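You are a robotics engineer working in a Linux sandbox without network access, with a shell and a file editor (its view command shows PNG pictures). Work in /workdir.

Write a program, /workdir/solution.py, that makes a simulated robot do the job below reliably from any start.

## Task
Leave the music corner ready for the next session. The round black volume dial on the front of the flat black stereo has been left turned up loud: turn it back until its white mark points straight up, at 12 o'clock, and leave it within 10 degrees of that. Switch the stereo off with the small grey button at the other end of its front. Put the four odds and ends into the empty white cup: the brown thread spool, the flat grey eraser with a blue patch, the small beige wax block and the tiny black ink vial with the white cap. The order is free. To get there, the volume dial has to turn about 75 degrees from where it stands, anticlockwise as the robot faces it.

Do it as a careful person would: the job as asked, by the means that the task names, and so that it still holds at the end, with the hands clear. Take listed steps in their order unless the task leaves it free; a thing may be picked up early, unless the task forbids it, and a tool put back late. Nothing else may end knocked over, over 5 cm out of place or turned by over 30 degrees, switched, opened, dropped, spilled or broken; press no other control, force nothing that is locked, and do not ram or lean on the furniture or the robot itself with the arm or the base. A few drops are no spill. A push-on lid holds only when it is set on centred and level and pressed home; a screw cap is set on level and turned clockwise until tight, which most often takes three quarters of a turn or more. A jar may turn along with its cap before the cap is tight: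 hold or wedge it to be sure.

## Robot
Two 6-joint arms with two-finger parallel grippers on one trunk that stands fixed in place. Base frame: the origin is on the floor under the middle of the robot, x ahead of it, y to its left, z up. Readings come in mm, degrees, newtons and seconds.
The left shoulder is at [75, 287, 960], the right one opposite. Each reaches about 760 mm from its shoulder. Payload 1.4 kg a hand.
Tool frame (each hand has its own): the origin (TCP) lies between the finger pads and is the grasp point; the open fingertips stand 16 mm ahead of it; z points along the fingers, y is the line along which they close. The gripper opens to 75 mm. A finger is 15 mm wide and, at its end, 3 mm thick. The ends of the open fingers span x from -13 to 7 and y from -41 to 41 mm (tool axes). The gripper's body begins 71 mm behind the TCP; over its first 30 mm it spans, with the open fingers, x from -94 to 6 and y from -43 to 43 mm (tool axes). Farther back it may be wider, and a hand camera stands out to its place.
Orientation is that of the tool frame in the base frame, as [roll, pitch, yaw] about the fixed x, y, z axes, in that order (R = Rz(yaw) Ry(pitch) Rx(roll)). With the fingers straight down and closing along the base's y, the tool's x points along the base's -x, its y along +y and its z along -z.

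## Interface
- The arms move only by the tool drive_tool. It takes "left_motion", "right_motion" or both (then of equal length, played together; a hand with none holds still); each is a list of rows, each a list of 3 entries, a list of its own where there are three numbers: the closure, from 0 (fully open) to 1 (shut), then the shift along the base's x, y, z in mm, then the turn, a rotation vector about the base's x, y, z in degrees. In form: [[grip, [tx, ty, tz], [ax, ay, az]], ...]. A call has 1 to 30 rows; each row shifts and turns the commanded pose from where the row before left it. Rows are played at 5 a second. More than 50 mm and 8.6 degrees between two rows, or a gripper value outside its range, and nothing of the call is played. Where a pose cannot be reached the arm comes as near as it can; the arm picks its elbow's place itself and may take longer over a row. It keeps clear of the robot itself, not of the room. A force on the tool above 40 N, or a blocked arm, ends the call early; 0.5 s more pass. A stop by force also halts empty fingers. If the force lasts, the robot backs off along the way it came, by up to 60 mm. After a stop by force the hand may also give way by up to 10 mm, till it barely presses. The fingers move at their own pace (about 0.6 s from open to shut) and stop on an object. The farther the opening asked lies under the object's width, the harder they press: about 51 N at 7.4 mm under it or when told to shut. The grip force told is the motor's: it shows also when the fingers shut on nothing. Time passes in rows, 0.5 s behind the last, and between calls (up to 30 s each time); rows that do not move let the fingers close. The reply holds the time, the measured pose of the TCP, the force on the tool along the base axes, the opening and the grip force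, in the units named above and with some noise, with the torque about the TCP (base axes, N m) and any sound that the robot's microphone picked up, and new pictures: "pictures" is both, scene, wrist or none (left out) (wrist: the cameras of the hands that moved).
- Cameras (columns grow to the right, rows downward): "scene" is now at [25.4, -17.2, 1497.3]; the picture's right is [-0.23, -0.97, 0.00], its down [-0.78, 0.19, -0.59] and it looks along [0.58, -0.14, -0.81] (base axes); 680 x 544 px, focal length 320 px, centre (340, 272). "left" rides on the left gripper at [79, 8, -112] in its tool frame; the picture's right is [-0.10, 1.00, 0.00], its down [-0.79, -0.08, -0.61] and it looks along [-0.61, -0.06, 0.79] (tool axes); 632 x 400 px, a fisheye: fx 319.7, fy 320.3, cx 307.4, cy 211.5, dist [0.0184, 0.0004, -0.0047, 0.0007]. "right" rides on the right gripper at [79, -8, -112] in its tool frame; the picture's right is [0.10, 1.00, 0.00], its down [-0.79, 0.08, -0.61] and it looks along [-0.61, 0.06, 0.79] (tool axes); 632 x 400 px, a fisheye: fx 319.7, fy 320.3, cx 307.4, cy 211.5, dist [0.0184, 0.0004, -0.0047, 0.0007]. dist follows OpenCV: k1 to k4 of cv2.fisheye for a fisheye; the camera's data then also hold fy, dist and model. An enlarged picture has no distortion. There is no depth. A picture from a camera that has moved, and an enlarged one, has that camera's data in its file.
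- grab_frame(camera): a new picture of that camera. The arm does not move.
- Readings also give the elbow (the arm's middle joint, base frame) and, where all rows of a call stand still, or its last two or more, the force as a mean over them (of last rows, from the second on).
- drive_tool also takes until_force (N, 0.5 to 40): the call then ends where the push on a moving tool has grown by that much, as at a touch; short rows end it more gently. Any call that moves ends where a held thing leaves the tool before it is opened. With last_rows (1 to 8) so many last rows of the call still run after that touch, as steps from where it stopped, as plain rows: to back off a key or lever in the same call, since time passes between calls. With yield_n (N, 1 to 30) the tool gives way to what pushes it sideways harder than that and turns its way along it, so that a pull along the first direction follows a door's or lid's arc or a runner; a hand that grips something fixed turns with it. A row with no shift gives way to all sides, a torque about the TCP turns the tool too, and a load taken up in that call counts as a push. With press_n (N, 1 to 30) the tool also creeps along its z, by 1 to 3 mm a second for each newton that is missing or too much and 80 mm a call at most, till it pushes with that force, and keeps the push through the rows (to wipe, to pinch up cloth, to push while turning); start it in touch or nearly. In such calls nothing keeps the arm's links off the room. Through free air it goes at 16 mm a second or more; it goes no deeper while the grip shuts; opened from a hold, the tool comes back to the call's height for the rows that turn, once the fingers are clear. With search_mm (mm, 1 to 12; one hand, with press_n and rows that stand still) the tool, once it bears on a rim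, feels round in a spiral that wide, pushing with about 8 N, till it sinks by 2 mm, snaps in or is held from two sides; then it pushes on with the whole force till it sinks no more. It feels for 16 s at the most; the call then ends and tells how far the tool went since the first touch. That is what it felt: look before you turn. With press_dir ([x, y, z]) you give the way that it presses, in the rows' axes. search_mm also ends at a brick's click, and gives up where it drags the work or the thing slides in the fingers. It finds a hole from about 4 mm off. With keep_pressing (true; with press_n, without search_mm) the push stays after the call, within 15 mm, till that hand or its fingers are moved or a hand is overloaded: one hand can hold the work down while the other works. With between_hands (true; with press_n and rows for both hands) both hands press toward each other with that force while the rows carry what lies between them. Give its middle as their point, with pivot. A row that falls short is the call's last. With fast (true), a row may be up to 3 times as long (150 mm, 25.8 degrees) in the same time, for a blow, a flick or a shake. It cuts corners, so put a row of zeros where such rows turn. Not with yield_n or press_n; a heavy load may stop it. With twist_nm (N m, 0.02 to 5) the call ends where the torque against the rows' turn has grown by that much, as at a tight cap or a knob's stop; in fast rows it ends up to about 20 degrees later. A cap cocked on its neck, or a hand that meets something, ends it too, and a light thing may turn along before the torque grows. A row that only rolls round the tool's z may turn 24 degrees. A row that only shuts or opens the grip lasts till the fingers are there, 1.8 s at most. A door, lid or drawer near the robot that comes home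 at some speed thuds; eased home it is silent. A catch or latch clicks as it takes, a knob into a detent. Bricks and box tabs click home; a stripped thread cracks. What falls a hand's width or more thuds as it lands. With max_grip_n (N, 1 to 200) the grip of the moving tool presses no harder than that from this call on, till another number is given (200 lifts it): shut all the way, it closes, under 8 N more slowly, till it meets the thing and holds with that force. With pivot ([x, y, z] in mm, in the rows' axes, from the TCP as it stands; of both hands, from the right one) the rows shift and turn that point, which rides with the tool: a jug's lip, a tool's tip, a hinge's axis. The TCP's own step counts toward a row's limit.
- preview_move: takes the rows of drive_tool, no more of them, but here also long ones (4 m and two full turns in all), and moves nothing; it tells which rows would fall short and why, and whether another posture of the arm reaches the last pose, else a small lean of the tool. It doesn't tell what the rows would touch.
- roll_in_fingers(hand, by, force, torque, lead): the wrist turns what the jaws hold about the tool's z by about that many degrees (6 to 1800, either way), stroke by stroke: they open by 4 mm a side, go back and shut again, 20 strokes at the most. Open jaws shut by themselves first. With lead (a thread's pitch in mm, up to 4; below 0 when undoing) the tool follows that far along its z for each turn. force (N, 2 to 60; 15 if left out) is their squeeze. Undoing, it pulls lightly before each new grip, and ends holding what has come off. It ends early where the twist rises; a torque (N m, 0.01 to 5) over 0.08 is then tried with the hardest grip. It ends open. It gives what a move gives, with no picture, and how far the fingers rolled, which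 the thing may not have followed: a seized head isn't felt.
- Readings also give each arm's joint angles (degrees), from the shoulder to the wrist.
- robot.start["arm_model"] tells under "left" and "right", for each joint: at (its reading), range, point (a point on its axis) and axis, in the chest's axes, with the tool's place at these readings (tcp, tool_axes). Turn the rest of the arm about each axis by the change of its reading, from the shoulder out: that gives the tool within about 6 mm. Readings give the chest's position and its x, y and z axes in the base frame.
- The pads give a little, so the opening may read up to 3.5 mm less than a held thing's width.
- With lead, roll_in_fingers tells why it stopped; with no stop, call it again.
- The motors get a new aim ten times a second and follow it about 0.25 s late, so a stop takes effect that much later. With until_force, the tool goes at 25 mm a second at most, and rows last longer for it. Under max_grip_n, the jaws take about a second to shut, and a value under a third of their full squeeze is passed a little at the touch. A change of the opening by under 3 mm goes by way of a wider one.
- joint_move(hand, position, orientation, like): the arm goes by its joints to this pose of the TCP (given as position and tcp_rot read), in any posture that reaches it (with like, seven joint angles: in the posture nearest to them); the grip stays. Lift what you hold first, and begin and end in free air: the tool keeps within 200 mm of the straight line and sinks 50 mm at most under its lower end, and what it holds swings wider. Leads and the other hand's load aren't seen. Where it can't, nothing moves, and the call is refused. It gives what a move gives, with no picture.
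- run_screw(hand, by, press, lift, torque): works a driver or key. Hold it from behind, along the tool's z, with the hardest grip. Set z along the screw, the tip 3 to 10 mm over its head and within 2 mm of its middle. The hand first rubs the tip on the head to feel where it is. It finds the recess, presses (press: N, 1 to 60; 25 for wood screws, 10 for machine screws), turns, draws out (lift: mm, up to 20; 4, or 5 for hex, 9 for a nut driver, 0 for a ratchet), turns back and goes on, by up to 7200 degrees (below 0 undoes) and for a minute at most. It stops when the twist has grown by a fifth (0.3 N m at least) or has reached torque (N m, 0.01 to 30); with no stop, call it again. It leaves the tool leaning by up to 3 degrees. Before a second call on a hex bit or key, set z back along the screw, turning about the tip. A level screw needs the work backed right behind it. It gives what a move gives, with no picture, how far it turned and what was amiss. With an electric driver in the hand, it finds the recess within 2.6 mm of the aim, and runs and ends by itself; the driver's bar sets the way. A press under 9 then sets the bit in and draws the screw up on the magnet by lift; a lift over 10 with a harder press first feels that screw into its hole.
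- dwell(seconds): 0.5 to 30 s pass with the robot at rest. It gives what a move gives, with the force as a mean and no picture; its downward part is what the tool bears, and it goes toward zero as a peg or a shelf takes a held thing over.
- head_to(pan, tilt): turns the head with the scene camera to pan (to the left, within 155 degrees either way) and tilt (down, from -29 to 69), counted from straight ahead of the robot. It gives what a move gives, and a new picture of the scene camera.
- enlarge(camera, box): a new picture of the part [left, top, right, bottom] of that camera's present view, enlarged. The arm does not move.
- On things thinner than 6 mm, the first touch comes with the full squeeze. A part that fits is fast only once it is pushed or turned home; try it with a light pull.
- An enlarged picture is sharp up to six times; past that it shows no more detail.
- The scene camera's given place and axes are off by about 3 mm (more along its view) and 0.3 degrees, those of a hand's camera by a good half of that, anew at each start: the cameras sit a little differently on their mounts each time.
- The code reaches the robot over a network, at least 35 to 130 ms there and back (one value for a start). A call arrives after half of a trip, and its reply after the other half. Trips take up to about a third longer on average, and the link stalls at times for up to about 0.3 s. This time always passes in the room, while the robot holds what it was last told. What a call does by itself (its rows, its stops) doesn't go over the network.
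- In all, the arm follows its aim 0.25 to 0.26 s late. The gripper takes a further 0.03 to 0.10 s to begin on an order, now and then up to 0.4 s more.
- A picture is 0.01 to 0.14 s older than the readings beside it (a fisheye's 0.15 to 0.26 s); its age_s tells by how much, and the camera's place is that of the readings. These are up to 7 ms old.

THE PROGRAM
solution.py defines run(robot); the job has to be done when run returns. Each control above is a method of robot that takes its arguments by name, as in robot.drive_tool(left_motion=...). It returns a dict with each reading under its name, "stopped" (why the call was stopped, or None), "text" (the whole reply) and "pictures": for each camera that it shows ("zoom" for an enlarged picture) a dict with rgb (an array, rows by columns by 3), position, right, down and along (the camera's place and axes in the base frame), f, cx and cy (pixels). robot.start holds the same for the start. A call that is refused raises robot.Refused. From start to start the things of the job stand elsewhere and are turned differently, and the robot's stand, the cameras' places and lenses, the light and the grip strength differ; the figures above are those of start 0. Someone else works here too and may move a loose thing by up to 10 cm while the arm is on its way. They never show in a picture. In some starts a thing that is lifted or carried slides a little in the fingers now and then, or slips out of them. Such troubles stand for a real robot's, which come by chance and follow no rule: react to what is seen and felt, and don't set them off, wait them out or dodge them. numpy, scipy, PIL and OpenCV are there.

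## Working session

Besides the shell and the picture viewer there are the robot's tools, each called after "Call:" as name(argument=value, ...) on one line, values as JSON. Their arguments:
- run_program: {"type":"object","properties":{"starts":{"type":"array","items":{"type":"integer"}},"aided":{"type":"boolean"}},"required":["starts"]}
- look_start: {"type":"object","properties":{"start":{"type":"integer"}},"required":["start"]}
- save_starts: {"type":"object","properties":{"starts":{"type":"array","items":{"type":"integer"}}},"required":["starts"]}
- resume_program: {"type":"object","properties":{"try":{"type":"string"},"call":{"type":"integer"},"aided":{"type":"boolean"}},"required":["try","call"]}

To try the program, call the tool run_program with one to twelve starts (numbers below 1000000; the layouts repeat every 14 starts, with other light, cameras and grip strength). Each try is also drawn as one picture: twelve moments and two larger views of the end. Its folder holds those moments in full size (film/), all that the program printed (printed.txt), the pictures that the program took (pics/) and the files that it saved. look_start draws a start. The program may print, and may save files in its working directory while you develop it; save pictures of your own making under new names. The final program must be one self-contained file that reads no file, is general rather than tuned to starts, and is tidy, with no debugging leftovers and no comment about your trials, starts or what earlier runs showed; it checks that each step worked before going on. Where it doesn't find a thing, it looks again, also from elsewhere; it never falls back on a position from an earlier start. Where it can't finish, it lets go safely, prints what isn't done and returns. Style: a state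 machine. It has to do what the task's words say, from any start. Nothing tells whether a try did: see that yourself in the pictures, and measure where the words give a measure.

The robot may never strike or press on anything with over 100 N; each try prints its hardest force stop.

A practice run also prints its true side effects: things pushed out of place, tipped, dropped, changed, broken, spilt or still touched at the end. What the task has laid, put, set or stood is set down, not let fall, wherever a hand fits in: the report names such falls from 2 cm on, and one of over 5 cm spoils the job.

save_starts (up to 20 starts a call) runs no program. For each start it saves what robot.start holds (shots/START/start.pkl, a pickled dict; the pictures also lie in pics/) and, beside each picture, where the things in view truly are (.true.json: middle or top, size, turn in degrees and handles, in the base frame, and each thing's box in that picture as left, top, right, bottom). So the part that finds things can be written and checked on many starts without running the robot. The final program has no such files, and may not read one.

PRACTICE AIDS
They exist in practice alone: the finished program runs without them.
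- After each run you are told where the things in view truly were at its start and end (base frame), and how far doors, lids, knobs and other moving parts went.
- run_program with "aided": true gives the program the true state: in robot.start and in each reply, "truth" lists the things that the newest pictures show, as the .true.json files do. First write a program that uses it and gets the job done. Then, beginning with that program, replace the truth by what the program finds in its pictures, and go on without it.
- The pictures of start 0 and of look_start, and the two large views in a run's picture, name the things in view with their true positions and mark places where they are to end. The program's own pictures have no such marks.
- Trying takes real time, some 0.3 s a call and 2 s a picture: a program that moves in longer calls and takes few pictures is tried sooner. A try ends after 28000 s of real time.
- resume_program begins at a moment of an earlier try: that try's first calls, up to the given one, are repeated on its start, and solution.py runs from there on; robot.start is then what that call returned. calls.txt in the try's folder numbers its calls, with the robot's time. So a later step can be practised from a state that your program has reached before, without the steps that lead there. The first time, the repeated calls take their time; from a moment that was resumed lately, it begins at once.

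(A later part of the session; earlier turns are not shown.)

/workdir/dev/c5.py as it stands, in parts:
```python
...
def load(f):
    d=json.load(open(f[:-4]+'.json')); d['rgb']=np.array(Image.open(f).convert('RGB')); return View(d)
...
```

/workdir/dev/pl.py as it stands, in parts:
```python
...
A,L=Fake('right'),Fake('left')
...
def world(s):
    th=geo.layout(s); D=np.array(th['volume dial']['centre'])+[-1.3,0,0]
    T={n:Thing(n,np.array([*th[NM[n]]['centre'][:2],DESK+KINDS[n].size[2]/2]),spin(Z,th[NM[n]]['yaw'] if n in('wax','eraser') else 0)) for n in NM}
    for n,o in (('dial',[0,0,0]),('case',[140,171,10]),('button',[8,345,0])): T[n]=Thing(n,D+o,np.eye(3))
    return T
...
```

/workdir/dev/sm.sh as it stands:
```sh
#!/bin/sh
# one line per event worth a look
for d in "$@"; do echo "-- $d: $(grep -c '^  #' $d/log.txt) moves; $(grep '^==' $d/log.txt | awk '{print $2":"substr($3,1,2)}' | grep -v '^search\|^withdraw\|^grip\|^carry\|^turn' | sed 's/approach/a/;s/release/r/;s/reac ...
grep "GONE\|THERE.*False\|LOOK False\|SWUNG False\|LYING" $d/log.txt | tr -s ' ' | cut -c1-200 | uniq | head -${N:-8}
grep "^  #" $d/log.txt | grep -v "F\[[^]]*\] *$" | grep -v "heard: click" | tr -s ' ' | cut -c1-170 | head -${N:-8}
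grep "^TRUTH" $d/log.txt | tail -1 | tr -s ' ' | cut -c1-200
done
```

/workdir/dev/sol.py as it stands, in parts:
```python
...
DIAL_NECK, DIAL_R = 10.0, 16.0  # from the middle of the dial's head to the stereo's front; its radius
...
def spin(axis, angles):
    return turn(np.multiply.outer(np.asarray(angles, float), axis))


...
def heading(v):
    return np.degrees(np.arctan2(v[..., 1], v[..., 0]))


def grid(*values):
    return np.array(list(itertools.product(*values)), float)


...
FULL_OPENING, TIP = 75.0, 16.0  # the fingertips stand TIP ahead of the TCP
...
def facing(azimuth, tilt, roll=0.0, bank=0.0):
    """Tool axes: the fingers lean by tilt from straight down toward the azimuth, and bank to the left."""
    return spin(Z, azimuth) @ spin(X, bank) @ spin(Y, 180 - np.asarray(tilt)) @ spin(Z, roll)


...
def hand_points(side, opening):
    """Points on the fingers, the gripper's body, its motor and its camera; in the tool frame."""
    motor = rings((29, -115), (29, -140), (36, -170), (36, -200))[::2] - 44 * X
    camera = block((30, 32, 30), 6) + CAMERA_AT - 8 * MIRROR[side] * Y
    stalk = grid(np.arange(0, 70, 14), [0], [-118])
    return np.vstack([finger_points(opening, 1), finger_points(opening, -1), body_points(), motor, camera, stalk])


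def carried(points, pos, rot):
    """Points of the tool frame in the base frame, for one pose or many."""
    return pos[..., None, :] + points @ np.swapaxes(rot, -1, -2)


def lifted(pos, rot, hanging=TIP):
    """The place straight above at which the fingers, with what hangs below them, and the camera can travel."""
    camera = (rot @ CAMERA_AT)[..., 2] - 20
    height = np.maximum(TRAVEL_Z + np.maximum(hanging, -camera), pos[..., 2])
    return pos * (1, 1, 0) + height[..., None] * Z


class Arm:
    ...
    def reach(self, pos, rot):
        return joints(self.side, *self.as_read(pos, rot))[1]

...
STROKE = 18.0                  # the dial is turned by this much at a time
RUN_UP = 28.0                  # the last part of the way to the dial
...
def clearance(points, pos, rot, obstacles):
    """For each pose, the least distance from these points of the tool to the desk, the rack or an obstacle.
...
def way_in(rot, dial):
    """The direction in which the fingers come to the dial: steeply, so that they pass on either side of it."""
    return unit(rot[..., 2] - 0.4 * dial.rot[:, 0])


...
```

```bash
cd /workdir; N=6 sh dev/sm.sh runs/020_* | grep -v '^TRUTH' | cut -c1-260
```

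```text
-- runs/020_start168: 215 moves; a:wa r:wa a:sp r:sp refind_cup:sp r:sp a:vi r:vi SH:er a:er r:er SH:di d:di d:di p:bu finish:bu 
SURVEY stereo[723. 20.]0.62 dial[ 711. -150.]0.67 cup[ 561. -194.]0.70 wax[ 496. -113.]0.82 spool[575. -24.]0.87LYING vial[ 514. -265.]0.68 eraser[ 677. -185.]0.92 angle 73.4 []
SURVEY stereo[722. 21.]0.63 dial[ 711. -149.]0.68 cup[ 561. -194.]0.72 spool[575. -24.]0.88LYING vial[ 514. -265.]0.68 eraser[ 677. -185.]0.92 angle 73.4 ['wax']
LOOK False [2.2 3.3 0.8] [ 6.7 1.3 -1.3]
-- runs/020_start169: 167 moves; a:wa r:wa a:sp r:sp a:vi r:vi a:er r:er d:di d:di p:bu finish:bu 
LOOK False [-0.5 -1.4 5.9] [ -6.7 -10.9 1.6]
LOOK False [-0.2 0.7 -3.3] [-6.7 -0.3 2.5]
-- runs/020_start170: 145 moves; a:wa r:wa a:sp r:sp a:vi r:vi a:er r:er d:di p:bu finish:bu 
LOOK False [ 0.7 -0.4 0.1] [-4.7 5.4 1.1]
-- runs/020_start171: 199 moves; a:wa r:wa a:sp SH:sp a:sp r:sp a:vi r:vi a:er r:er d:di d:di d:di p:bu finish:bu 
LOOK False [0. 0. 0.] [0. 0. 0.]
THERE spool False 0.77 [-21.8 2.2] GONE (T[601 7 778])
SWUNG False off [ 2.3 2.9 16.1] rot [-11.5 -1. 0.5] w 31.8 ['62.4']
LOOK False [-2.4 -1.2 0.9] [8.6 5.6 6.5]
 #210 r n4 g1.00 d[-0. 1.5 0.6] -> [ 741.7 -119.4 805. ] w31.8 G16.7 F[-4.8 -2.3 7.4] right hand out of reach, approached as far as the arm can: row 4 (row 4: the arm is 
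-- runs/020_start172: 199 moves; a:wa r:wa a:sp r:sp a:vi r:vi a:er refind_cup:er r:er SH:di d:di d:di p:bu finish:bu 
LOOK False [1.1 0.1 0.1] [ 3.6 -4.5 -5.4]
 #140 r n2 g1.00 d[ 0.5 34.3 2.5] -> [ 536.5 -153.9 890.1] w23.1 G16.5 F[ 0.6 -0.6 0.2] right hand out of reach, approached as far as the arm can: row 2 (row 2: joint 4 a
 #141 r n3 g1.00 d[ 0. 0. 23.4] -> [ 542.6 -151.9 910.3] w23.1 G16.5 F[-0.1 -1. 0.4] right hand out of reach, approached as far as the arm can: row 2 (row 2: joint 4 at i
-- runs/020_start173: 165 moves; a:wa r:wa a:sp r:sp a:vi r:vi a:er a:er r:er d:di d:di p:bu finish:bu 
THERE eraser False 0.00 [0. 0.] GONE (T[ 528 -261 766])
LOOK False [3.5 3.7 1.5] [ 8.8 -0.1 -7.8]
-- runs/020_start174: 196 moves; a:wa r:wa SH:sp a:sp r:sp a:vi r:vi a:er r:er d:di d:di p:bu finish:bu 
LOOK False [ 2. 1.1 -5.3] [ 2.4 -12.4 -9.5]
LOOK False [3.3 0.9 4.9] [ 3.4 -7.5 -8.6]
-- runs/020_start175: 166 moves; a:wa r:wa a:sp r:sp a:vi r:vi a:er r:er SH:di d:di p:bu finish:bu 
LOOK False [0.7 0.3 5.2] [ 5.9 -0.2 -3.3]
-- runs/020_start176: 160 moves; a:wa r:wa a:sp r:sp a:vi r:vi a:er r:er SH:di d:di p:bu finish:bu 
LOOK False [-0.7 -0.3 -0.7] [1.3 3.7 7.1]
-- runs/020_start177: 193 moves; a:wa r:wa a:sp r:sp a:vi r:vi a:er r:er SH:di d:di d:di p:bu finish:bu 
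LOOK False [-0.8 -1.1 -4.1] [-3.3 8.3 5.3]
 #137 r n2 g1.00 d[0. 0. 0.] -> [ 632.9 -310.3 782.6] w21.8 G16.7 F[ 0.9 -0.1 1.5] stopped in row 1 (right hand): the held thing left the tool; the commanded pose is now 
 #156 r n2 g0.62 d[0. 0. 0.] -> [ 539.3 -147.8 828.7] w28.1 G0.0 F[ 0. -0.8 0. ] right hand out of reach, approached as far as the arm can: row 1 (row 1: the arm can't ta
-- runs/020_start178: 164 moves; a:wa r:wa a:sp r:sp a:vi r:vi a:er r:er SH:di d:di p:bu finish:bu 
LOOK False [ 0.1 0.5 -2.3] [-8.1 -0.4 4.1]
-- runs/020_start179: 154 moves; a:wa r:wa a:sp r:sp a:vi r:vi a:er r:er d:di p:bu finish:bu 
LOOK False [1.9 0.1 0.1] [ 9.5 1.6 -7.5]
 #58 r n12 g1.00 d[ 1.8 -0.8 134.3] -> [568.5 -25.1 917. ] w24.3 G19.3 F[-2. -2.1 2.1] right hand out of reach, approached as far as the arm can: row 12 (row 12: the arm 
```

```bash
cd /workdir; echo 168; awk '/== approach spool/,/== search vial/' runs/020_start168/log.txt | grep -v '^  #' | tr -s ' ' | cut -c1-190; grep "PLAN spool" runs/020_start168/log.txt; echo 177; awk '/== approach eraser/,/== search dial/' runs/020_start177/log.txt | tr -s ' ' | cut -c1-330 | tail -42
```

```text
168
== approach spool call 44
LOOK True [ 0.6 -0.7 1.1] [4.7 3.5 0. ]
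THERE spool True 0.79 [2.2 0. ] (T[566 -28 778])
LOOK True [ 0.5 -0.7 1. ] [ 4.3 5.8 -0.2]
THERE spool True 0.75 [1. 0.] (T[566 -28 778])
SETTLED [-0.3 0.7 -0.7]
== grip spool call 54
ADVANCED miss [ 0.6 -0.8 0.2] lag [2.8 0.2 9.5] 
== carry spool call 59
PLAN plan_place right [ 563.1 -179.1 838.8] [-36. 38. 0.] gap 62 open 32 above 57
LOOK True [ 0.1 -1. 1.3] [4.3 7.1 0.1]
THERE cup True 0.79 [ 1.5 -2. ] (T[ 556 -197 796])
LOOK True [ 0.1 -0.8 1.3] [4.7 6.6 1. ]
THERE cup True 0.80 [ 3. -4.] (T[ 556 -197 796])
SETTLED [-0.4 -0.5 3.7]
== release spool call 67
ADVANCED miss [-0.2 -0.4 -2.4] lag [-0.3 -0.9 5.9] spool[ 559. -187. 836.] t2 [818.0, 855.0] cup[ 556. -197. 796.] t0 [760.0, 832.0] 
== refind_cup spool call 72
== carry spool call 75
PLAN plan_place right [ 568.6 -188. 828.3] [-48. 47. 12.] gap 40 open 32 above 45
LOOK True [-0.2 -0.9 1.4] [3.7 4.7 1.5]
THERE cup True 0.79 [ 2. -3.5] (T[ 556 -197 796])
LOOK True [-0.4 -0.7 1.3] [3.2 6.7 1.8]
THERE cup True 0.76 [ 2.5 -7.2] (T[ 556 -197 796])
SETTLED [ 0.3 -0. 3.6]
== release spool call 83
ADVANCED miss [ 0.1 0.2 -0.1] lag [1.6 0.1 7.4] spool[ 566. -197. 828.] t15 [807.0, 849.0] cup[ 556. -197. 796.] t0 [760.0, 832.0] 
== withdraw spool call 90
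SURVEY stereo[722. 23.]0.62 dial[ 711. -150.]0.68 cup[ 562. -194.]0.70 vial[ 513. -265.]0.71 eraser[ 677. -185.]0.93 angle 74.9 ['spool', 'wax']
TRUTH cup(T[ 558 -197 796]) wax(T[ 534 -204 787]) spool(T[ 569 -195 777] t90) vial(T[ 509 -268 777]) eraser(T[ 671 -189 766]) dial(T[ 706 -153 786] now 75.0)
== search vial call 96
PLAN spool approach right [570.2 -24.2 780.7] [-2. 36.  0.] gap 34 open 54 
177
 #128 r n4 g0.17 d[ 0. 0. -75.] -> [ 630.7 -305.2 809.2] w62.1 G0.0 F[-4. 0.1 1.2] 
LOOK True [1.5 1.6 1.8] [ 2.1 1.2 -2. ]
THERE eraser True 0.78 [ 2. -5.] (T[ 634 -306 766])
 #131 r n1 g0.17 d[ 0.6 -3. -6. ] -> [ 630.8 -306.9 800.2] w62.1 G0.0 F[-1.2 0.8 1.8] 
 #132 r n1 g0.17 d[ 0.5 -1.6 -2.4] -> [ 630.1 -307.8 797.7] w62.1 G0.0 F[-5.7 0. 1.1] 
SETTLED [-1.3 1.3 0.7]
== grip eraser call 132
 #133 r n2 g0.17 d[ 1. -1. -12.] -> [ 632.6 -308.6 787.2] w62.1 G0.0 F[-5.1 0.1 2. ] 
 #134 r n1 g0.17 d[-0.9 -0.4 -6.4] -> [ 633.5 -310.2 782.7] w62.1 G0.1 F[-1.8 1.1 3. ] 
 #135 r n1 g0.17 d[-1.6 0.8 -2.5] -> [ 633.6 -309.9 782. ] w62.2 G0.1 F[1.8 1.3 4. ] 
 #136 r n1 g0.17 d[-1.6 0.6 -2.5] -> [ 633.5 -309.5 781.9] w62.2 G0.6 F[4.9 0.3 2.9] 
ADVANCED miss [ 2.1 -0.4 1.1] lag [ 5.1 -0. 14.4] 
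 #137 r n2 g1.00 d[0. 0. 0.] -> [ 632.9 -310.3 782.6] w21.8 G16.7 F[ 0.9 -0.1 1.5] stopped in row 1 (right hand): the held thing left the tool; the commanded pose is now the measured one
 #138 r n13 g1.00 d[ 0. 0. 136.4] -> [ 633.8 -310.3 919.9] w21.6 G16.5 F[-7.3 -0.2 -1.8] 
== carry eraser call 138
PLAN plan_place right [ 534.4 -153.8 826.8] [78. 34. 0.] gap 51 open 29 above 42
 #139 r n25 g1.00 d[-107.9 122.2 -15. ] -> [ 524.3 -190.3 894.9] w21.6 G16.3 F[-4.5 -0.3 -2. ] 
LOOK True [-1.5 1.3 4. ] [-1.4 -6. -0.8]
THERE cup True 0.94 [ 0.5 -1.8] (T[ 525 -151 796])
 #142 r n2 g1.00 d[11.1 39.4 -1.2] -> [ 534.8 -148.7 897.2] w21.5 G17.1 F[ 1.1 -0.6 -1.6] 
 #143 r n2 g1.00 d[ 0. 0. -37.2] -> [ 537.5 -147.8 872.3] w21.5 G16.6 F[4.1 0.5 2. ] 
LOOK True [-1.4 1.5 3.9] [-1. -6.4 -1.5]
THERE cup True 0.90 [ 0.5 -1.5] (T[ 525 -151 796])
 #146 r n1 g1.00 d[-1.2 -0.3 -6. ] -> [ 535.9 -148.5 864.6] w21.5 G16.7 F[0.5 0.7 1.1] 
SETTLED [ 0.3 -0.3 1.3]
== release eraser call 146
 #147 r n1 g1.00 d[-0.2 0.2 -8. ] -> [ 535.8 -148.1 856.3] w21.5 G16.7 F[ 0.1 -0.4 1.4] 
 #148 r n1 g1.00 d[-0.1 -0.1 -8. ] -> [ 537.4 -148.8 852.2] w21.5 G16.8 F[-2.9 0. 2.6] 
 #149 r n1 g1.00 d[-1.3 0.5 -8. ] -> [ 538.5 -146.8 850.5] w21.5 G15.7 F[8.1 0. 5.9] 
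 #150 r n1 g1.00 d[-2.1 -1. -8. ] -> [ 539.4 -147.2 845.3] w21.5 G19.2 F[5.9 0.6 5.3] 
 #151 r n1 g1.00 d[-1.7 -0.7 -8. ] -> [ 539.7 -146.7 840.9] w21.2 G18.5 F[ 1.9 -0.5 6.2] 
 #152 r n1 g1.00 d[ 0. -1.1 -8. ] -> [ 540.2 -147.4 836.7] w21.2 G17.6 F[ 0.1 -0.1 6.3] 
 #153 r n1 g1.00 d[ 0. -0.6 -8. ] -> [ 539.6 -148. 831. ] w21.2 G17.4 F[-1.8 -1.1 7.5] 
 #154 r n1 g1.00 d[ 0. -0.1 -2.7] -> [ 539.6 -148.3 827.7] w21.2 G17.0 F[-0.7 -0.2 7.4] 
ADVANCED miss [ 4. -0.1 -0.6] lag [10.2 3.7 26.8] eraser[ 536. -165. 823.] t37 [804.0, 842.0] cup[ 525. -152. 796.] t0 [760.0, 833.0] 
 #156 r n2 g0.62 d[0. 0. 0.] -> [ 539.3 -147.8 828.7] w28.1 G0.0 F[ 0. -0.8 0. ] right hand out of reach, approached as far as the arm can: row 1 (row 1: the arm can't take that pose from this posture; short by 0.0 mm and 3.0 degrees)
== withdraw eraser call 156
 #157 r n6 g0.62 d[ 0. 0. 60.8] -> [ 525.6 -152. 850.7] w28.1 G0.1 F[-2.9 -0.8 -2.5] 
 #158 r n22 g0.62 d[-298.3 -195.8 82. ] -> [ 233.6 -347.8 941.8] w28.1 G0.1 F[5. 0.7 1.5] 
SURVEY stereo[683. 52.]0.69 dial[ 672. -119.]0.71 cup[ 520. -155.]0.81 angle 73.0 ['eraser', 'spool', 'vial', 'wax']
TRUTH cup(T[ 519 -153 796]) wax(T[ 494 -159 787]) spool(T[ 524 -130 782]) vial(T[ 534 -163 781]) eraser(T[ 515 -164 789] t90) dial(T[ 670 -118 786] now 75.0)
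== search dial call 162
```

```bash
cd /workdir; grep -h "out of reach" runs/020_*/log.txt | tr -s ' ' | sed 's/.*can: //' | cut -c1-300; echo; awk '/== reach_dial/,/== press/' runs/020_start171/log.txt | grep -v '^FAR\|^TRUTH' | tr -s ' ' | cut -c1-150 | head -40
```

```text
row 4 (row 4: the arm is stretched; short by 1.0 mm and 3.0 degrees)
row 2 (row 2: joint 4 at its end (1 is at the shoulder); short by 9.0 mm and 2.0 degrees)
row 2 (row 2: joint 4 at its end (1 is at the shoulder); short by 9.0 mm and 0.0 degrees)
row 1 (row 1: the arm can't take that pose from this posture; short by 0.0 mm and 3.0 degrees)
row 12 (row 12: the arm can't take that pose from this posture; short by 10.0 mm and 0.0 degrees)

== reach_dial dial call 191
 #193 r n2 g0.40 d[0. 0. 0.] -> [ 232.8 -353.7 967. ] w45.3 G0.1 F[ 2.1 -0.1 0.9] 
 #194 r n24 g0.40 d[492.9 216.9 -97. ] -> [ 722.2 -141.3 873.3] w45.3 G0.0 F[-7.7 -1.1 2.1] 
LOOK True [ 0.2 -1.3 -0.9] [6.3 2.7 3.8]
 #198 r n2 g0.40 d[ 2.6 0.1 -47.5] -> [ 726.2 -139.4 827.8] w45.3 G0.0 F[-11.1 -1.5 1.3] 
LOOK True [ 0.5 -1.4 -1. ] [7.2 4.1 2.6]
 #201 r n1 g0.40 d[ -1. -1.4 -13.8] -> [ 726.9 -140.3 817.1] w45.3 G0.1 F[-2.8 0. 1.8] 
 #202 r n1 g0.40 d[-0.9 2.3 -6. ] -> [ 727.2 -138.7 813.4] w45.3 G0.2 F[-2.4 -1. 4.3] 
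 #203 r n1 g0.40 d[-1.2 1.1 -4. ] -> [ 726.2 -138.6 808.1] w45.3 G0.0 F[-0.5 0.1 1.7] 
SETTLED [ 0.6 -1.4 -0. ]
== turn_dial dial call 203
 #204 r n1 g0.40 d[ 2.9 4.6 -4.6] -> [ 725.7 -133.8 797.5] w45.3 G0.0 F[-7.1 -2. 1.4] 
 #205 r n1 g0.40 d[ 6.8 4.8 -1.6] -> [ 734.7 -128.7 799.6] w45.3 G0.0 F[-11.9 -1.9 1.3] 
 #206 r n1 g0.40 d[ 2.1 3.3 -6.1] -> [ 735.1 -125.1 792.9] w45.3 G0.0 F[-9.5 -2. 1.7] 
 #207 r n1 g0.40 d[ 4. 3. -4.1] -> [ 737.4 -123.5 790.8] w45.3 G0.0 F[-14.9 -2.6 3.4] 
 #208 r n1 g0.40 d[ 1.9 1.3 -2. ] -> [ 737.7 -122.3 788.9] w45.3 G0.1 F[-14.6 -1.4 3.3] 
ADVANCED miss [-1.7 -0. 0. ] lag [-3.6 -5.6 9.1] 
 #209 r n2 g1.00 d[0. 0. 0.] -> [ 737.9 -121.1 788.4] w31.8 G17.0 F[-5.4 -2.5 2.9] 
 #210 r n4 g1.00 d[-0. 1.5 0.6] -> [ 741.7 -119.4 805. ] w31.8 G16.7 F[-4.8 -2.3 7.4] right hand out of reach, approached as far as the arm can: row 4
SWUNG False off [ 2.3 2.9 16.1] rot [-11.5 -1. 0.5] w 31.8 ['62.4']
 #212 r n2 g0.40 d[0. 0. 0.] -> [ 734.3 -121.7 788.2] w44.4 G0.0 F[ 1. 0.7 -0.3] 
 #213 r n4 g0.40 d[-12.9 -10.9 30.4] -> [ 723.5 -128.7 799.8] w44.4 G0.0 F[10.2 1.6 -2.5] 
== withdraw dial call 213
 #214 r n8 g0.40 d[-5.3 1.6 50. ] -> [ 718.2 -128.3 845. ] w44.4 G0.0 F[ 3.1 0.1 -3.2] 
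 #215 r n24 g0.40 d[-490.7 -225.4 82. ] -> [ 233.7 -351.2 944.3] w44.4 G0.0 F[2.8 0.7 2.2] 
SURVEY stereo[765. 59.]0.62 dial[ 754. -114.]0.72 cup[545. -66.]0.83 angle 60.9 ['eraser', 'spool', 'vial', 'wax']
== search dial call 219
PLAN dial reach_dial right [ 745.2 -117.4 791.6] [-4. 59. 36.] gap 11 open 45 
== reach_dial dial call 219
 #221 r n2 g0.40 d[0. 0. 0.] -> [ 233.5 -351.2 944.2] w44.4 G0.0 F[ 3. -0.6 1.2] 
 #222 r n23 g0.40 d[489.4 213.7 -73.9] -> [ 718.3 -142. 871.7] w44.4 G0.0 F[-10.4 -1.2 0.1] 
LOOK True [ 0.2 -1.4 -1. ] [6.2 3.3 3.4]
 #226 r n2 g0.40 d[ 1.1 0.8 -49.5] -> [ 722.8 -140.2 828.9] w44.4 G0.0 F[ 3.5 -0.5 1.6] 
LOOK True [ 0.3 -1.3 -1. ] [6.8 3.6 2.8]
 #229 r n1 g0.40 d[ -0.6 -0.3 -14.4] -> [ 722.5 -139.5 815.8] w44.4 G0.1 F[-3.5 -0.6 2.1] 
 #230 r n1 g0.40 d[ 0.8 1.9 -6. ] -> [ 720.9 -138.2 804.7] w44.4 G0.0 F[-6.5 -0.8 1.2] 
SETTLED [-2.7 -1.2 -1.7]
== turn_dial dial call 230
 #231 r n1 g0.40 d[ 5.3 4.3 -2.8] -> [ 726.3 -133.4 802.9] w44.4 G0.0 F[-15.4 -3.4 4.1] 
 #232 r n1 g0.40 d[ 3.9 3.5 -4.7] -> [ 730.3 -130. 797.9] w44.4 G0.0 F[-11. -1.2 2.4] 
```

```bash
cd /workdir; python3 - <<'E'
import pickle,numpy as np
np.set_printoptions(precision=1,suppress=True,linewidth=200)
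for d,a,b in (('020_start172',132,146),('020_start179',55,64)):
    C=pickle.load(open(f'runs/{d}/calls.pkl','rb'))
    aim=None
    for i,(n,k,q) in enumerate(C,1):
        if 'right_motion' in k:
            s=np.sum([r[1] for r in k['right_motion']],0)
            if aim is None: aim=np.array(q['right_position'],float)
            else: aim=aim+s
            if q['stopped']: aim=np.array(q['right_position'],float)
            if a<=i<=b: print(i,len(k['right_motion']),s,'read',np.array(q['right_position']),'read-sum',np.array(q['right_position'])-aim,np.array(q['right_joint angles']),[l for l in q['text'].split('\n') if 'reach' in l])
E
grep -n "PLAN plan_place" runs/020_start172/log.txt | tail -2;  grep -n "PLAN spool" runs/020_start179/log.txt
```

```text
132 1 [-0.9 -0.3 -6. ] read [ 608.  -194.   792.9] read-sum [ 0.9 -1.6  7.2] [10.2 59.5  0.  59.4 37.  96.9 37.9] []
133 2 [  0.1   0.8 -12. ] read [ 608.5 -192.7  782.9] read-sum [ 1.3 -1.1  9.2] [10.4 60.5  0.  59.8 35.6 96.9 37.9] []
134 1 [-0.3 -0.2 -3.1] read [ 608.9 -192.8  779. ] read-sum [ 1.9 -1.1  8.4] [10.4 60.9  0.  59.9 35.1 96.9 38. ] []
135 2 [0. 0. 0.] read [ 608.1 -192.3  774.9] read-sum [ 1.1 -0.6  4.3] [10.4 61.2  0.  60.3 34.5 96.9 38. ] []
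136 13 [  1.5   0.2 140.7] read [ 607.1 -192.7  902.7] read-sum [-1.4 -1.2 -8.6] [10.3 60.3  0.  32.2 65.  96.7 38. ] []
137 17 [-65.   17.9 -15. ] read [ 543.2 -177.4  888.4] read-sum [-0.3 -3.8 -7.9] [ 15.4  53.8   0.   46.   71.8  80.3 -60.3] []
140 2 [ 0.5 34.3  2.5] read [ 536.5 -153.9  890.1] read-sum [ -7.4 -14.5  -8.6] [ 18.   67.2   0.   19.8  89.1  80.  -58.4] ['right hand out of reach, approached as far as the arm can: row 2 (row 2: joint 4 at its end (1 is at the shoulder); short by 9.0 mm and 2.0 degrees)']
141 3 [ 0.   0.  23.4] read [ 542.6 -151.9  910.3] read-sum [ -1.3 -12.5 -11.9] [ 18.   63.6   0.   22.2  86.9  80.  -58.5] ['right hand out of reach, approached as far as the arm can: row 2 (row 2: joint 4 at its end (1 is at the shoulder); short by 9.0 mm and 0.0 degrees)']
142 16 [-303.5 -192.4   56.2] read [ 233.1 -340.   955.6] read-sum [ -7.4  -8.2 -22.8] [-16.2 -11.6   0.  120.5  70.3  86.6   0.3] []
144 13 [268.9 195.5 -68. ] read [ 503.2 -148.4  893.8] read-sum [ -6.1 -12.1 -16.6] [17.6 38.9  0.  71.7 51.5 86.7  1.2] []
55 2 [ -0.8  -0.  -12. ] read [567.6 -24.3 801.9] read-sum [ 2.6 -0.4  7.5] [ 28.2  62.6   0.   52.   39.   80.4 -35.2] []
56 1 [ 0.  -0.5 -9. ] read [567.8 -24.1 793.4] read-sum [2.8 0.3 8. ] [ 28.2  63.3   0.   52.5  37.9  80.4 -35.2] []
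57 2 [0. 0. 0.] read [567.  -24.5 789.9] read-sum [ 2.  -0.1  4.5] [ 28.2  63.4   0.   53.   37.4  80.3 -35.2] []
58 12 [  1.8  -0.8 134.3] read [568.5 -25.1 917. ] read-sum [ 1.7  0.1 -2.7] [ 28.1  67.5   0.   15.7  69.8  80.3 -35.3] ["right hand out of reach, approached as far as the arm can: row 12 (row 12: the arm can't take that pose from this posture; short by 10.0 mm and 0.0 degrees)"]
59 11 [-76.7 -89.5 -13.4] read [ 486.6 -116.4  889.3] read-sum [ -3.5  -1.7 -17. ] [ 20.   35.3   0.   79.2  48.5  69.5 -49.4] []
62 2 [11.8 32.8 -1.5] read [501.  -84.8 895.7] read-sum [-0.9 -2.9 -9.1] [ 23.   40.5   0.   69.3  51.8  70.3 -46.5] []
63 2 [  0.    0.  -29.4] read [501.7 -84.2 871.3] read-sum [-0.2 -2.3 -4. ] [ 23.   41.4   0.   73.5  46.3  70.3 -46.5] []
169:PLAN plan_place right [ 544.8 -145.4  831. ] [78. 14.  0.] gap 67 open 30 above 42
178:PLAN plan_place right [ 538.6 -144.7  832.4] [18. 22.  0.] gap 65 open 30 above 47
53:PLAN spool approach right [569.7 -28.8 791.3] [64. 29. -6.] gap 13 open 54 
```

```bash
cd /workdir/dev; cat pl4.py; sed -n 1,30p geo.py | grep -n "def layout" ; grep -h "PLAN dial reach_dial" ../runs/020_*/log.txt | head -30
```

```text
from pl import *
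import pickle
class D:
    def holds(s,p,bare=False): return p[...,0]-p[...,1]>370
for s in map(int,sys.argv[1].split(',')):
    T=world(s); j=Job.__new__(Job); j.arms={'right':A,'left':L}; j.things=T; j.desk=D(); j.cup_home=T['cup'].pos; j.put_off=Counter(); j.close_up=lambda n:0; j.tries=Counter(); taken=[]; line=f'{s:2d} '; t0=time.time()
    for j.step in STEPS:
        r=j.plan()
        while r.__name__=='shift_cup':
            line+=f'|SHIFT{j.shift[:2]}'; T["cup"]=T["cup"].moved(j.shift); r=j.plan()
        p=j.pose
        if r.__name__=='postpone': line+='|POSTPONE'
        if p is None: line+=f'|{j.step} NONE'; continue
        line+=f'|{j.step[:2]}{j.arm.side[0]}{ang(p.rot)}g{p.gap:.0f}'
        if j.step in ODDS:
            t=T.pop(j.step); j.arm.load=held(t,p.pos,p.rot,p.width); q=plan_place(j.arm,p.width,T['cup'],taken,j.others('cup'))
            if q is None: line+=' NOPLACE'; continue
            P=carried(j.arm.load.points,q.pos,q.rot); spot=(P.mean(0)-T['cup'].pos)*(1,1,0); taken.append((spot,t.kind.size[0]/2+1,t.kind.size[2]))
            line+=f'>{ang(q.rot)}r{norm(spot):.0f}@{heading(spot):.0f}f{P[:,2].min()-764:.0f}'
    print(line.replace('[ ','['),f'{time.time()-t0:.0f}s',flush=True)
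3:def layout(s):
PLAN dial reach_dial right [ 699.4 -147.   792.7] [-9. 51. -6.] gap 15 open 45 
PLAN dial reach_dial right [ 699.5 -147.1  792.7] [-9. 51. -6.] gap 14 open 45 
PLAN dial reach_dial right [ 661.2 -120.8  793.3] [ 0. 48.  0.] gap 23 open 45 
PLAN dial reach_dial right [ 661.2 -120.8  793.3] [ 0. 48.  0.] gap 23 open 45 
PLAN dial reach_dial right [ 659.9 -123.9  792.7] [10. 52. 24.] gap 15 open 45 
PLAN dial reach_dial right [ 746.7 -117.4  792. ] [ 0. 56. 30.] gap 15 open 45 
PLAN dial reach_dial right [ 745.2 -117.4  791.6] [-4. 59. 36.] gap 11 open 45 
PLAN dial reach_dial right [ 746.8 -118.2  791.4] [-3. 60. 36.] gap 11 open 45 
PLAN dial reach_dial right [ 660.6 -119.8  792.7] [-9. 51. -6.] gap 13 open 45 
PLAN dial reach_dial right [ 660.6 -119.6  792.7] [-9. 51. -6.] gap 13 open 45 
PLAN dial reach_dial right [ 706.  -160.2  793.2] [ 0. 48.  6.] gap 17 open 45 
PLAN dial reach_dial right [ 705.8 -160.1  793.2] [ 0. 48.  6.] gap 17 open 45 
PLAN dial reach_dial right [ 728.4 -127.4  792.1] [ 7. 56. 30.] gap 14 open 45 
PLAN dial reach_dial right [ 728.5 -127.5  792.1] [ 7. 56. 30.] gap 14 open 45 
PLAN dial reach_dial right [ 699.6 -161.6  793. ] [10. 50. 24.] gap 14 open 45 
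PLAN dial reach_dial right [702.4 -89.8 792.5] [11. 54. 30.] gap 14 open 45 
PLAN dial reach_dial right [ 661.7 -115.1  791.9] [ -7.  56. -24.] gap 14 open 45 
PLAN dial reach_dial right [ 661.7 -114.8  791.9] [ -7.  56. -24.] gap 15 open 45 
PLAN dial reach_dial right [ 728.2 -124.9  791.6] [ 4. 59. 36.] gap 11 open 45 
PLAN dial reach_dial right [ 702.  -150.2  793.1] [ 0. 49. 12.] gap 15 open 45 
```

```bash
cd /workdir/dev; cat pl.py | head -30; cat > pl6.py <<'E'
from pl import *
T=world(3); dial=T['dial']; print(dial.pos,heading(dial.rot[:,0]))
axis, opening = dial.rot[:, 0], 2 * DIAL_R + 13
roll, tilt, askew = grid(range(-60, 61, 6), range(42, 67, 2), range(-9, 10, 3)).T
rot = dial.rot @ spin(X, roll) @ facing(askew, tilt)
points = hand_points('right', opening)
tips, rest = grid((-4, 6), (-opening / 2 - 3, opening / 2 + 3), [TIP]), points[points[:, 2] < -15]
offset = -rot @ (-1, 0, 12)
offset += (DIAL_NECK - 2.5 - (carried(tips, offset, rot) @ axis).max(1))[:, None] * axis
poses = [(dial.pos + (offset - back * way_in(rot, dial)) @ end.T, end @ rot) for end in spin(axis, (-STROKE / 2, STROKE / 2)) for back in (0, RUN_UP)]
r1=np.min([A.reach(*p) for p in poses],0); r2=A.reach(lifted(*poses[1]), poses[1][1])
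gap = np.min([clearance(rest, pos, axes, []) for pos, axes in poses], 0)
for tl in (42,48,52,56,60,64):
    print(tl,' '.join(f'{int(r)}:{r1[k]:.0f}/{r2[k]:.0f}/g{gap[k]:.0f}' for r in range(0,61,12) for k in np.flatnonzero((roll==r)&(tilt==tl)&(askew==0))))
    print('  ',' '.join(f'{int(r)}:{r1[k]:.0f}/{r2[k]:.0f}/g{gap[k]:.0f}' for r in range(0,61,12) for k in np.flatnonzero((roll==r)&(tilt==tl)&(askew==9))))
E
python3 pl6.py
```

```text
import geo, numpy as np, time, sys
from sol import *
np.set_printoptions(precision=0,suppress=True,linewidth=200)
NM={'cup':'mixing cup','wax':'wax block','spool':'thread spool','vial':'ink vial','eraser':'eraser'}
class Fake(Arm):
    def __init__(s,side): s.side=side; s.bend=np.eye(3); s.offset=np.zeros(3)
A,L=Fake('right'),Fake('left')
def ang(R): return np.array([heading(np.cross(R[:,1],Z)),np.degrees(np.arccos(-R[2,2])),np.degrees(np.arcsin(R[2,1]))]).astype(int)
def world(s):
    th=geo.layout(s); D=np.array(th['volume dial']['centre'])+[-1.3,0,0]
    T={n:Thing(n,np.array([*th[NM[n]]['centre'][:2],DESK+KINDS[n].size[2]/2]),spin(Z,th[NM[n]]['yaw'] if n in('wax','eraser') else 0)) for n in NM}
    for n,o in (('dial',[0,0,0]),('case',[140,171,10]),('button',[8,345,0])): T[n]=Thing(n,D+o,np.eye(3))
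    return T
if __name__=='__main__':
  for s in range(14):
    T=world(s); taken=[]; line=f'{s:2d} '; t0=time.time()
    for n in sys.argv[1].split(','):
        t=T.pop(n); p=plan_pick(A,t,list(T.values())); arm=A
        if p is None or p.gap<10:
            q=plan_pick(L,t,list(T.values()))
            if q is not None and (p is None or q.gap>p.gap): p,arm=q,L; line+='|LEFT'
        if p is None: line+=f'|{n} NONE'; continue
        w=p.width; load=held(t,p.pos,p.rot,w)
        r=plan_place(arm,load,w,T['cup'],taken,[x for k,x in T.items() if k!='cup'],n==sys.argv[1].split(',')[3:4])
        line+=f'|{n[:2]}{ang(p.rot)}w{w}/{p.opening:.0f} g{p.gap:.0f}'
        if r is None: line+=' NOPLACE'; continue
        q,spot,above=r; taken.append((spot,{'wax':14,'spool':13,'vial':11}.get(n,20),t.kind.size[2]))
        line+=f'>{ang(q.rot)} r{norm(spot):.0f} f{above:.0f}'
    t1=time.time(); p=plan_pinch(A,T['dial'],[T['cup'],T['case']]); b=plan_press(L,T['button'],[T['cup'],T['case']])
    print(line,f'{t1-t0:.1f}s', '' if len(sys.argv)<3 else (p and (ang(p.rot),round(p.gap),round(p.opening)), b and (ang(b.rot),round(b.gap)), round(time.time()-t1,1)))
[ 740. -118.  786.] 0.0
42 0:-49/-53/g40 12:-36/-39/g31 24:-25/-25/g23 36:-15/-12/g14 48:-6/-1/g6 60:-0/9/g-3
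   0:-41/-45/g39 12:-29/-30/g30 24:-17/-17/g20 36:-7/-4/g11 48:0/7/g1 60:3/16/g-11
48 0:-26/-26/g30 12:-14/-12/g26 24:-4/1/g20 36:6/13/g12 48:13/23/g4 60:17/32/g-5
   0:-18/-16/g26 12:-6/-3/g17 24:4/10/g9 36:13/21/g0 48:19/31/g-8 60:17/39/g-15
52 0:-12/-8/g19 12:-1/5/g16 24:9/17/g13 36:18/29/g10 48:24/39/g3 60:26/47/g-7
   0:-3/2/g15 12:8/15/g7 24:17/26/g-1 36:25/36/g-8 48:30/45/g-14 60:25/52/g-19
56 0:2/8/g8 12:12/20/g5 24:21/31/g3 36:29/42/g2 48:34/52/g0 60:35/59/g-9
   0:10/18/g4 12:21/29/g-4 24:29/40/g-10 36:36/50/g-15 48:38/59/g-20 60:31/60/g-23
60 0:14/22/g-3 12:23/33/g-5 24:31/44/g-6 36:38/54/g-6 48:41/63/g-6 60:37/61/g-11
   0:23/33/g-7 12:32/43/g-14 24:40/53/g-19 36:43/63/g-23 48:38/64/g-26 60:32/58/g-26
64 0:24/35/g-14 12:33/46/g-15 24:40/56/g-15 36:45/65/g-15 48:42/65/g-14 60:37/60/g-13
   0:34/47/g-17 12:42/56/g-24 24:46/66/g-28 36:43/67/g-30 48:35/62/g-31 60:27/52/g-31
```

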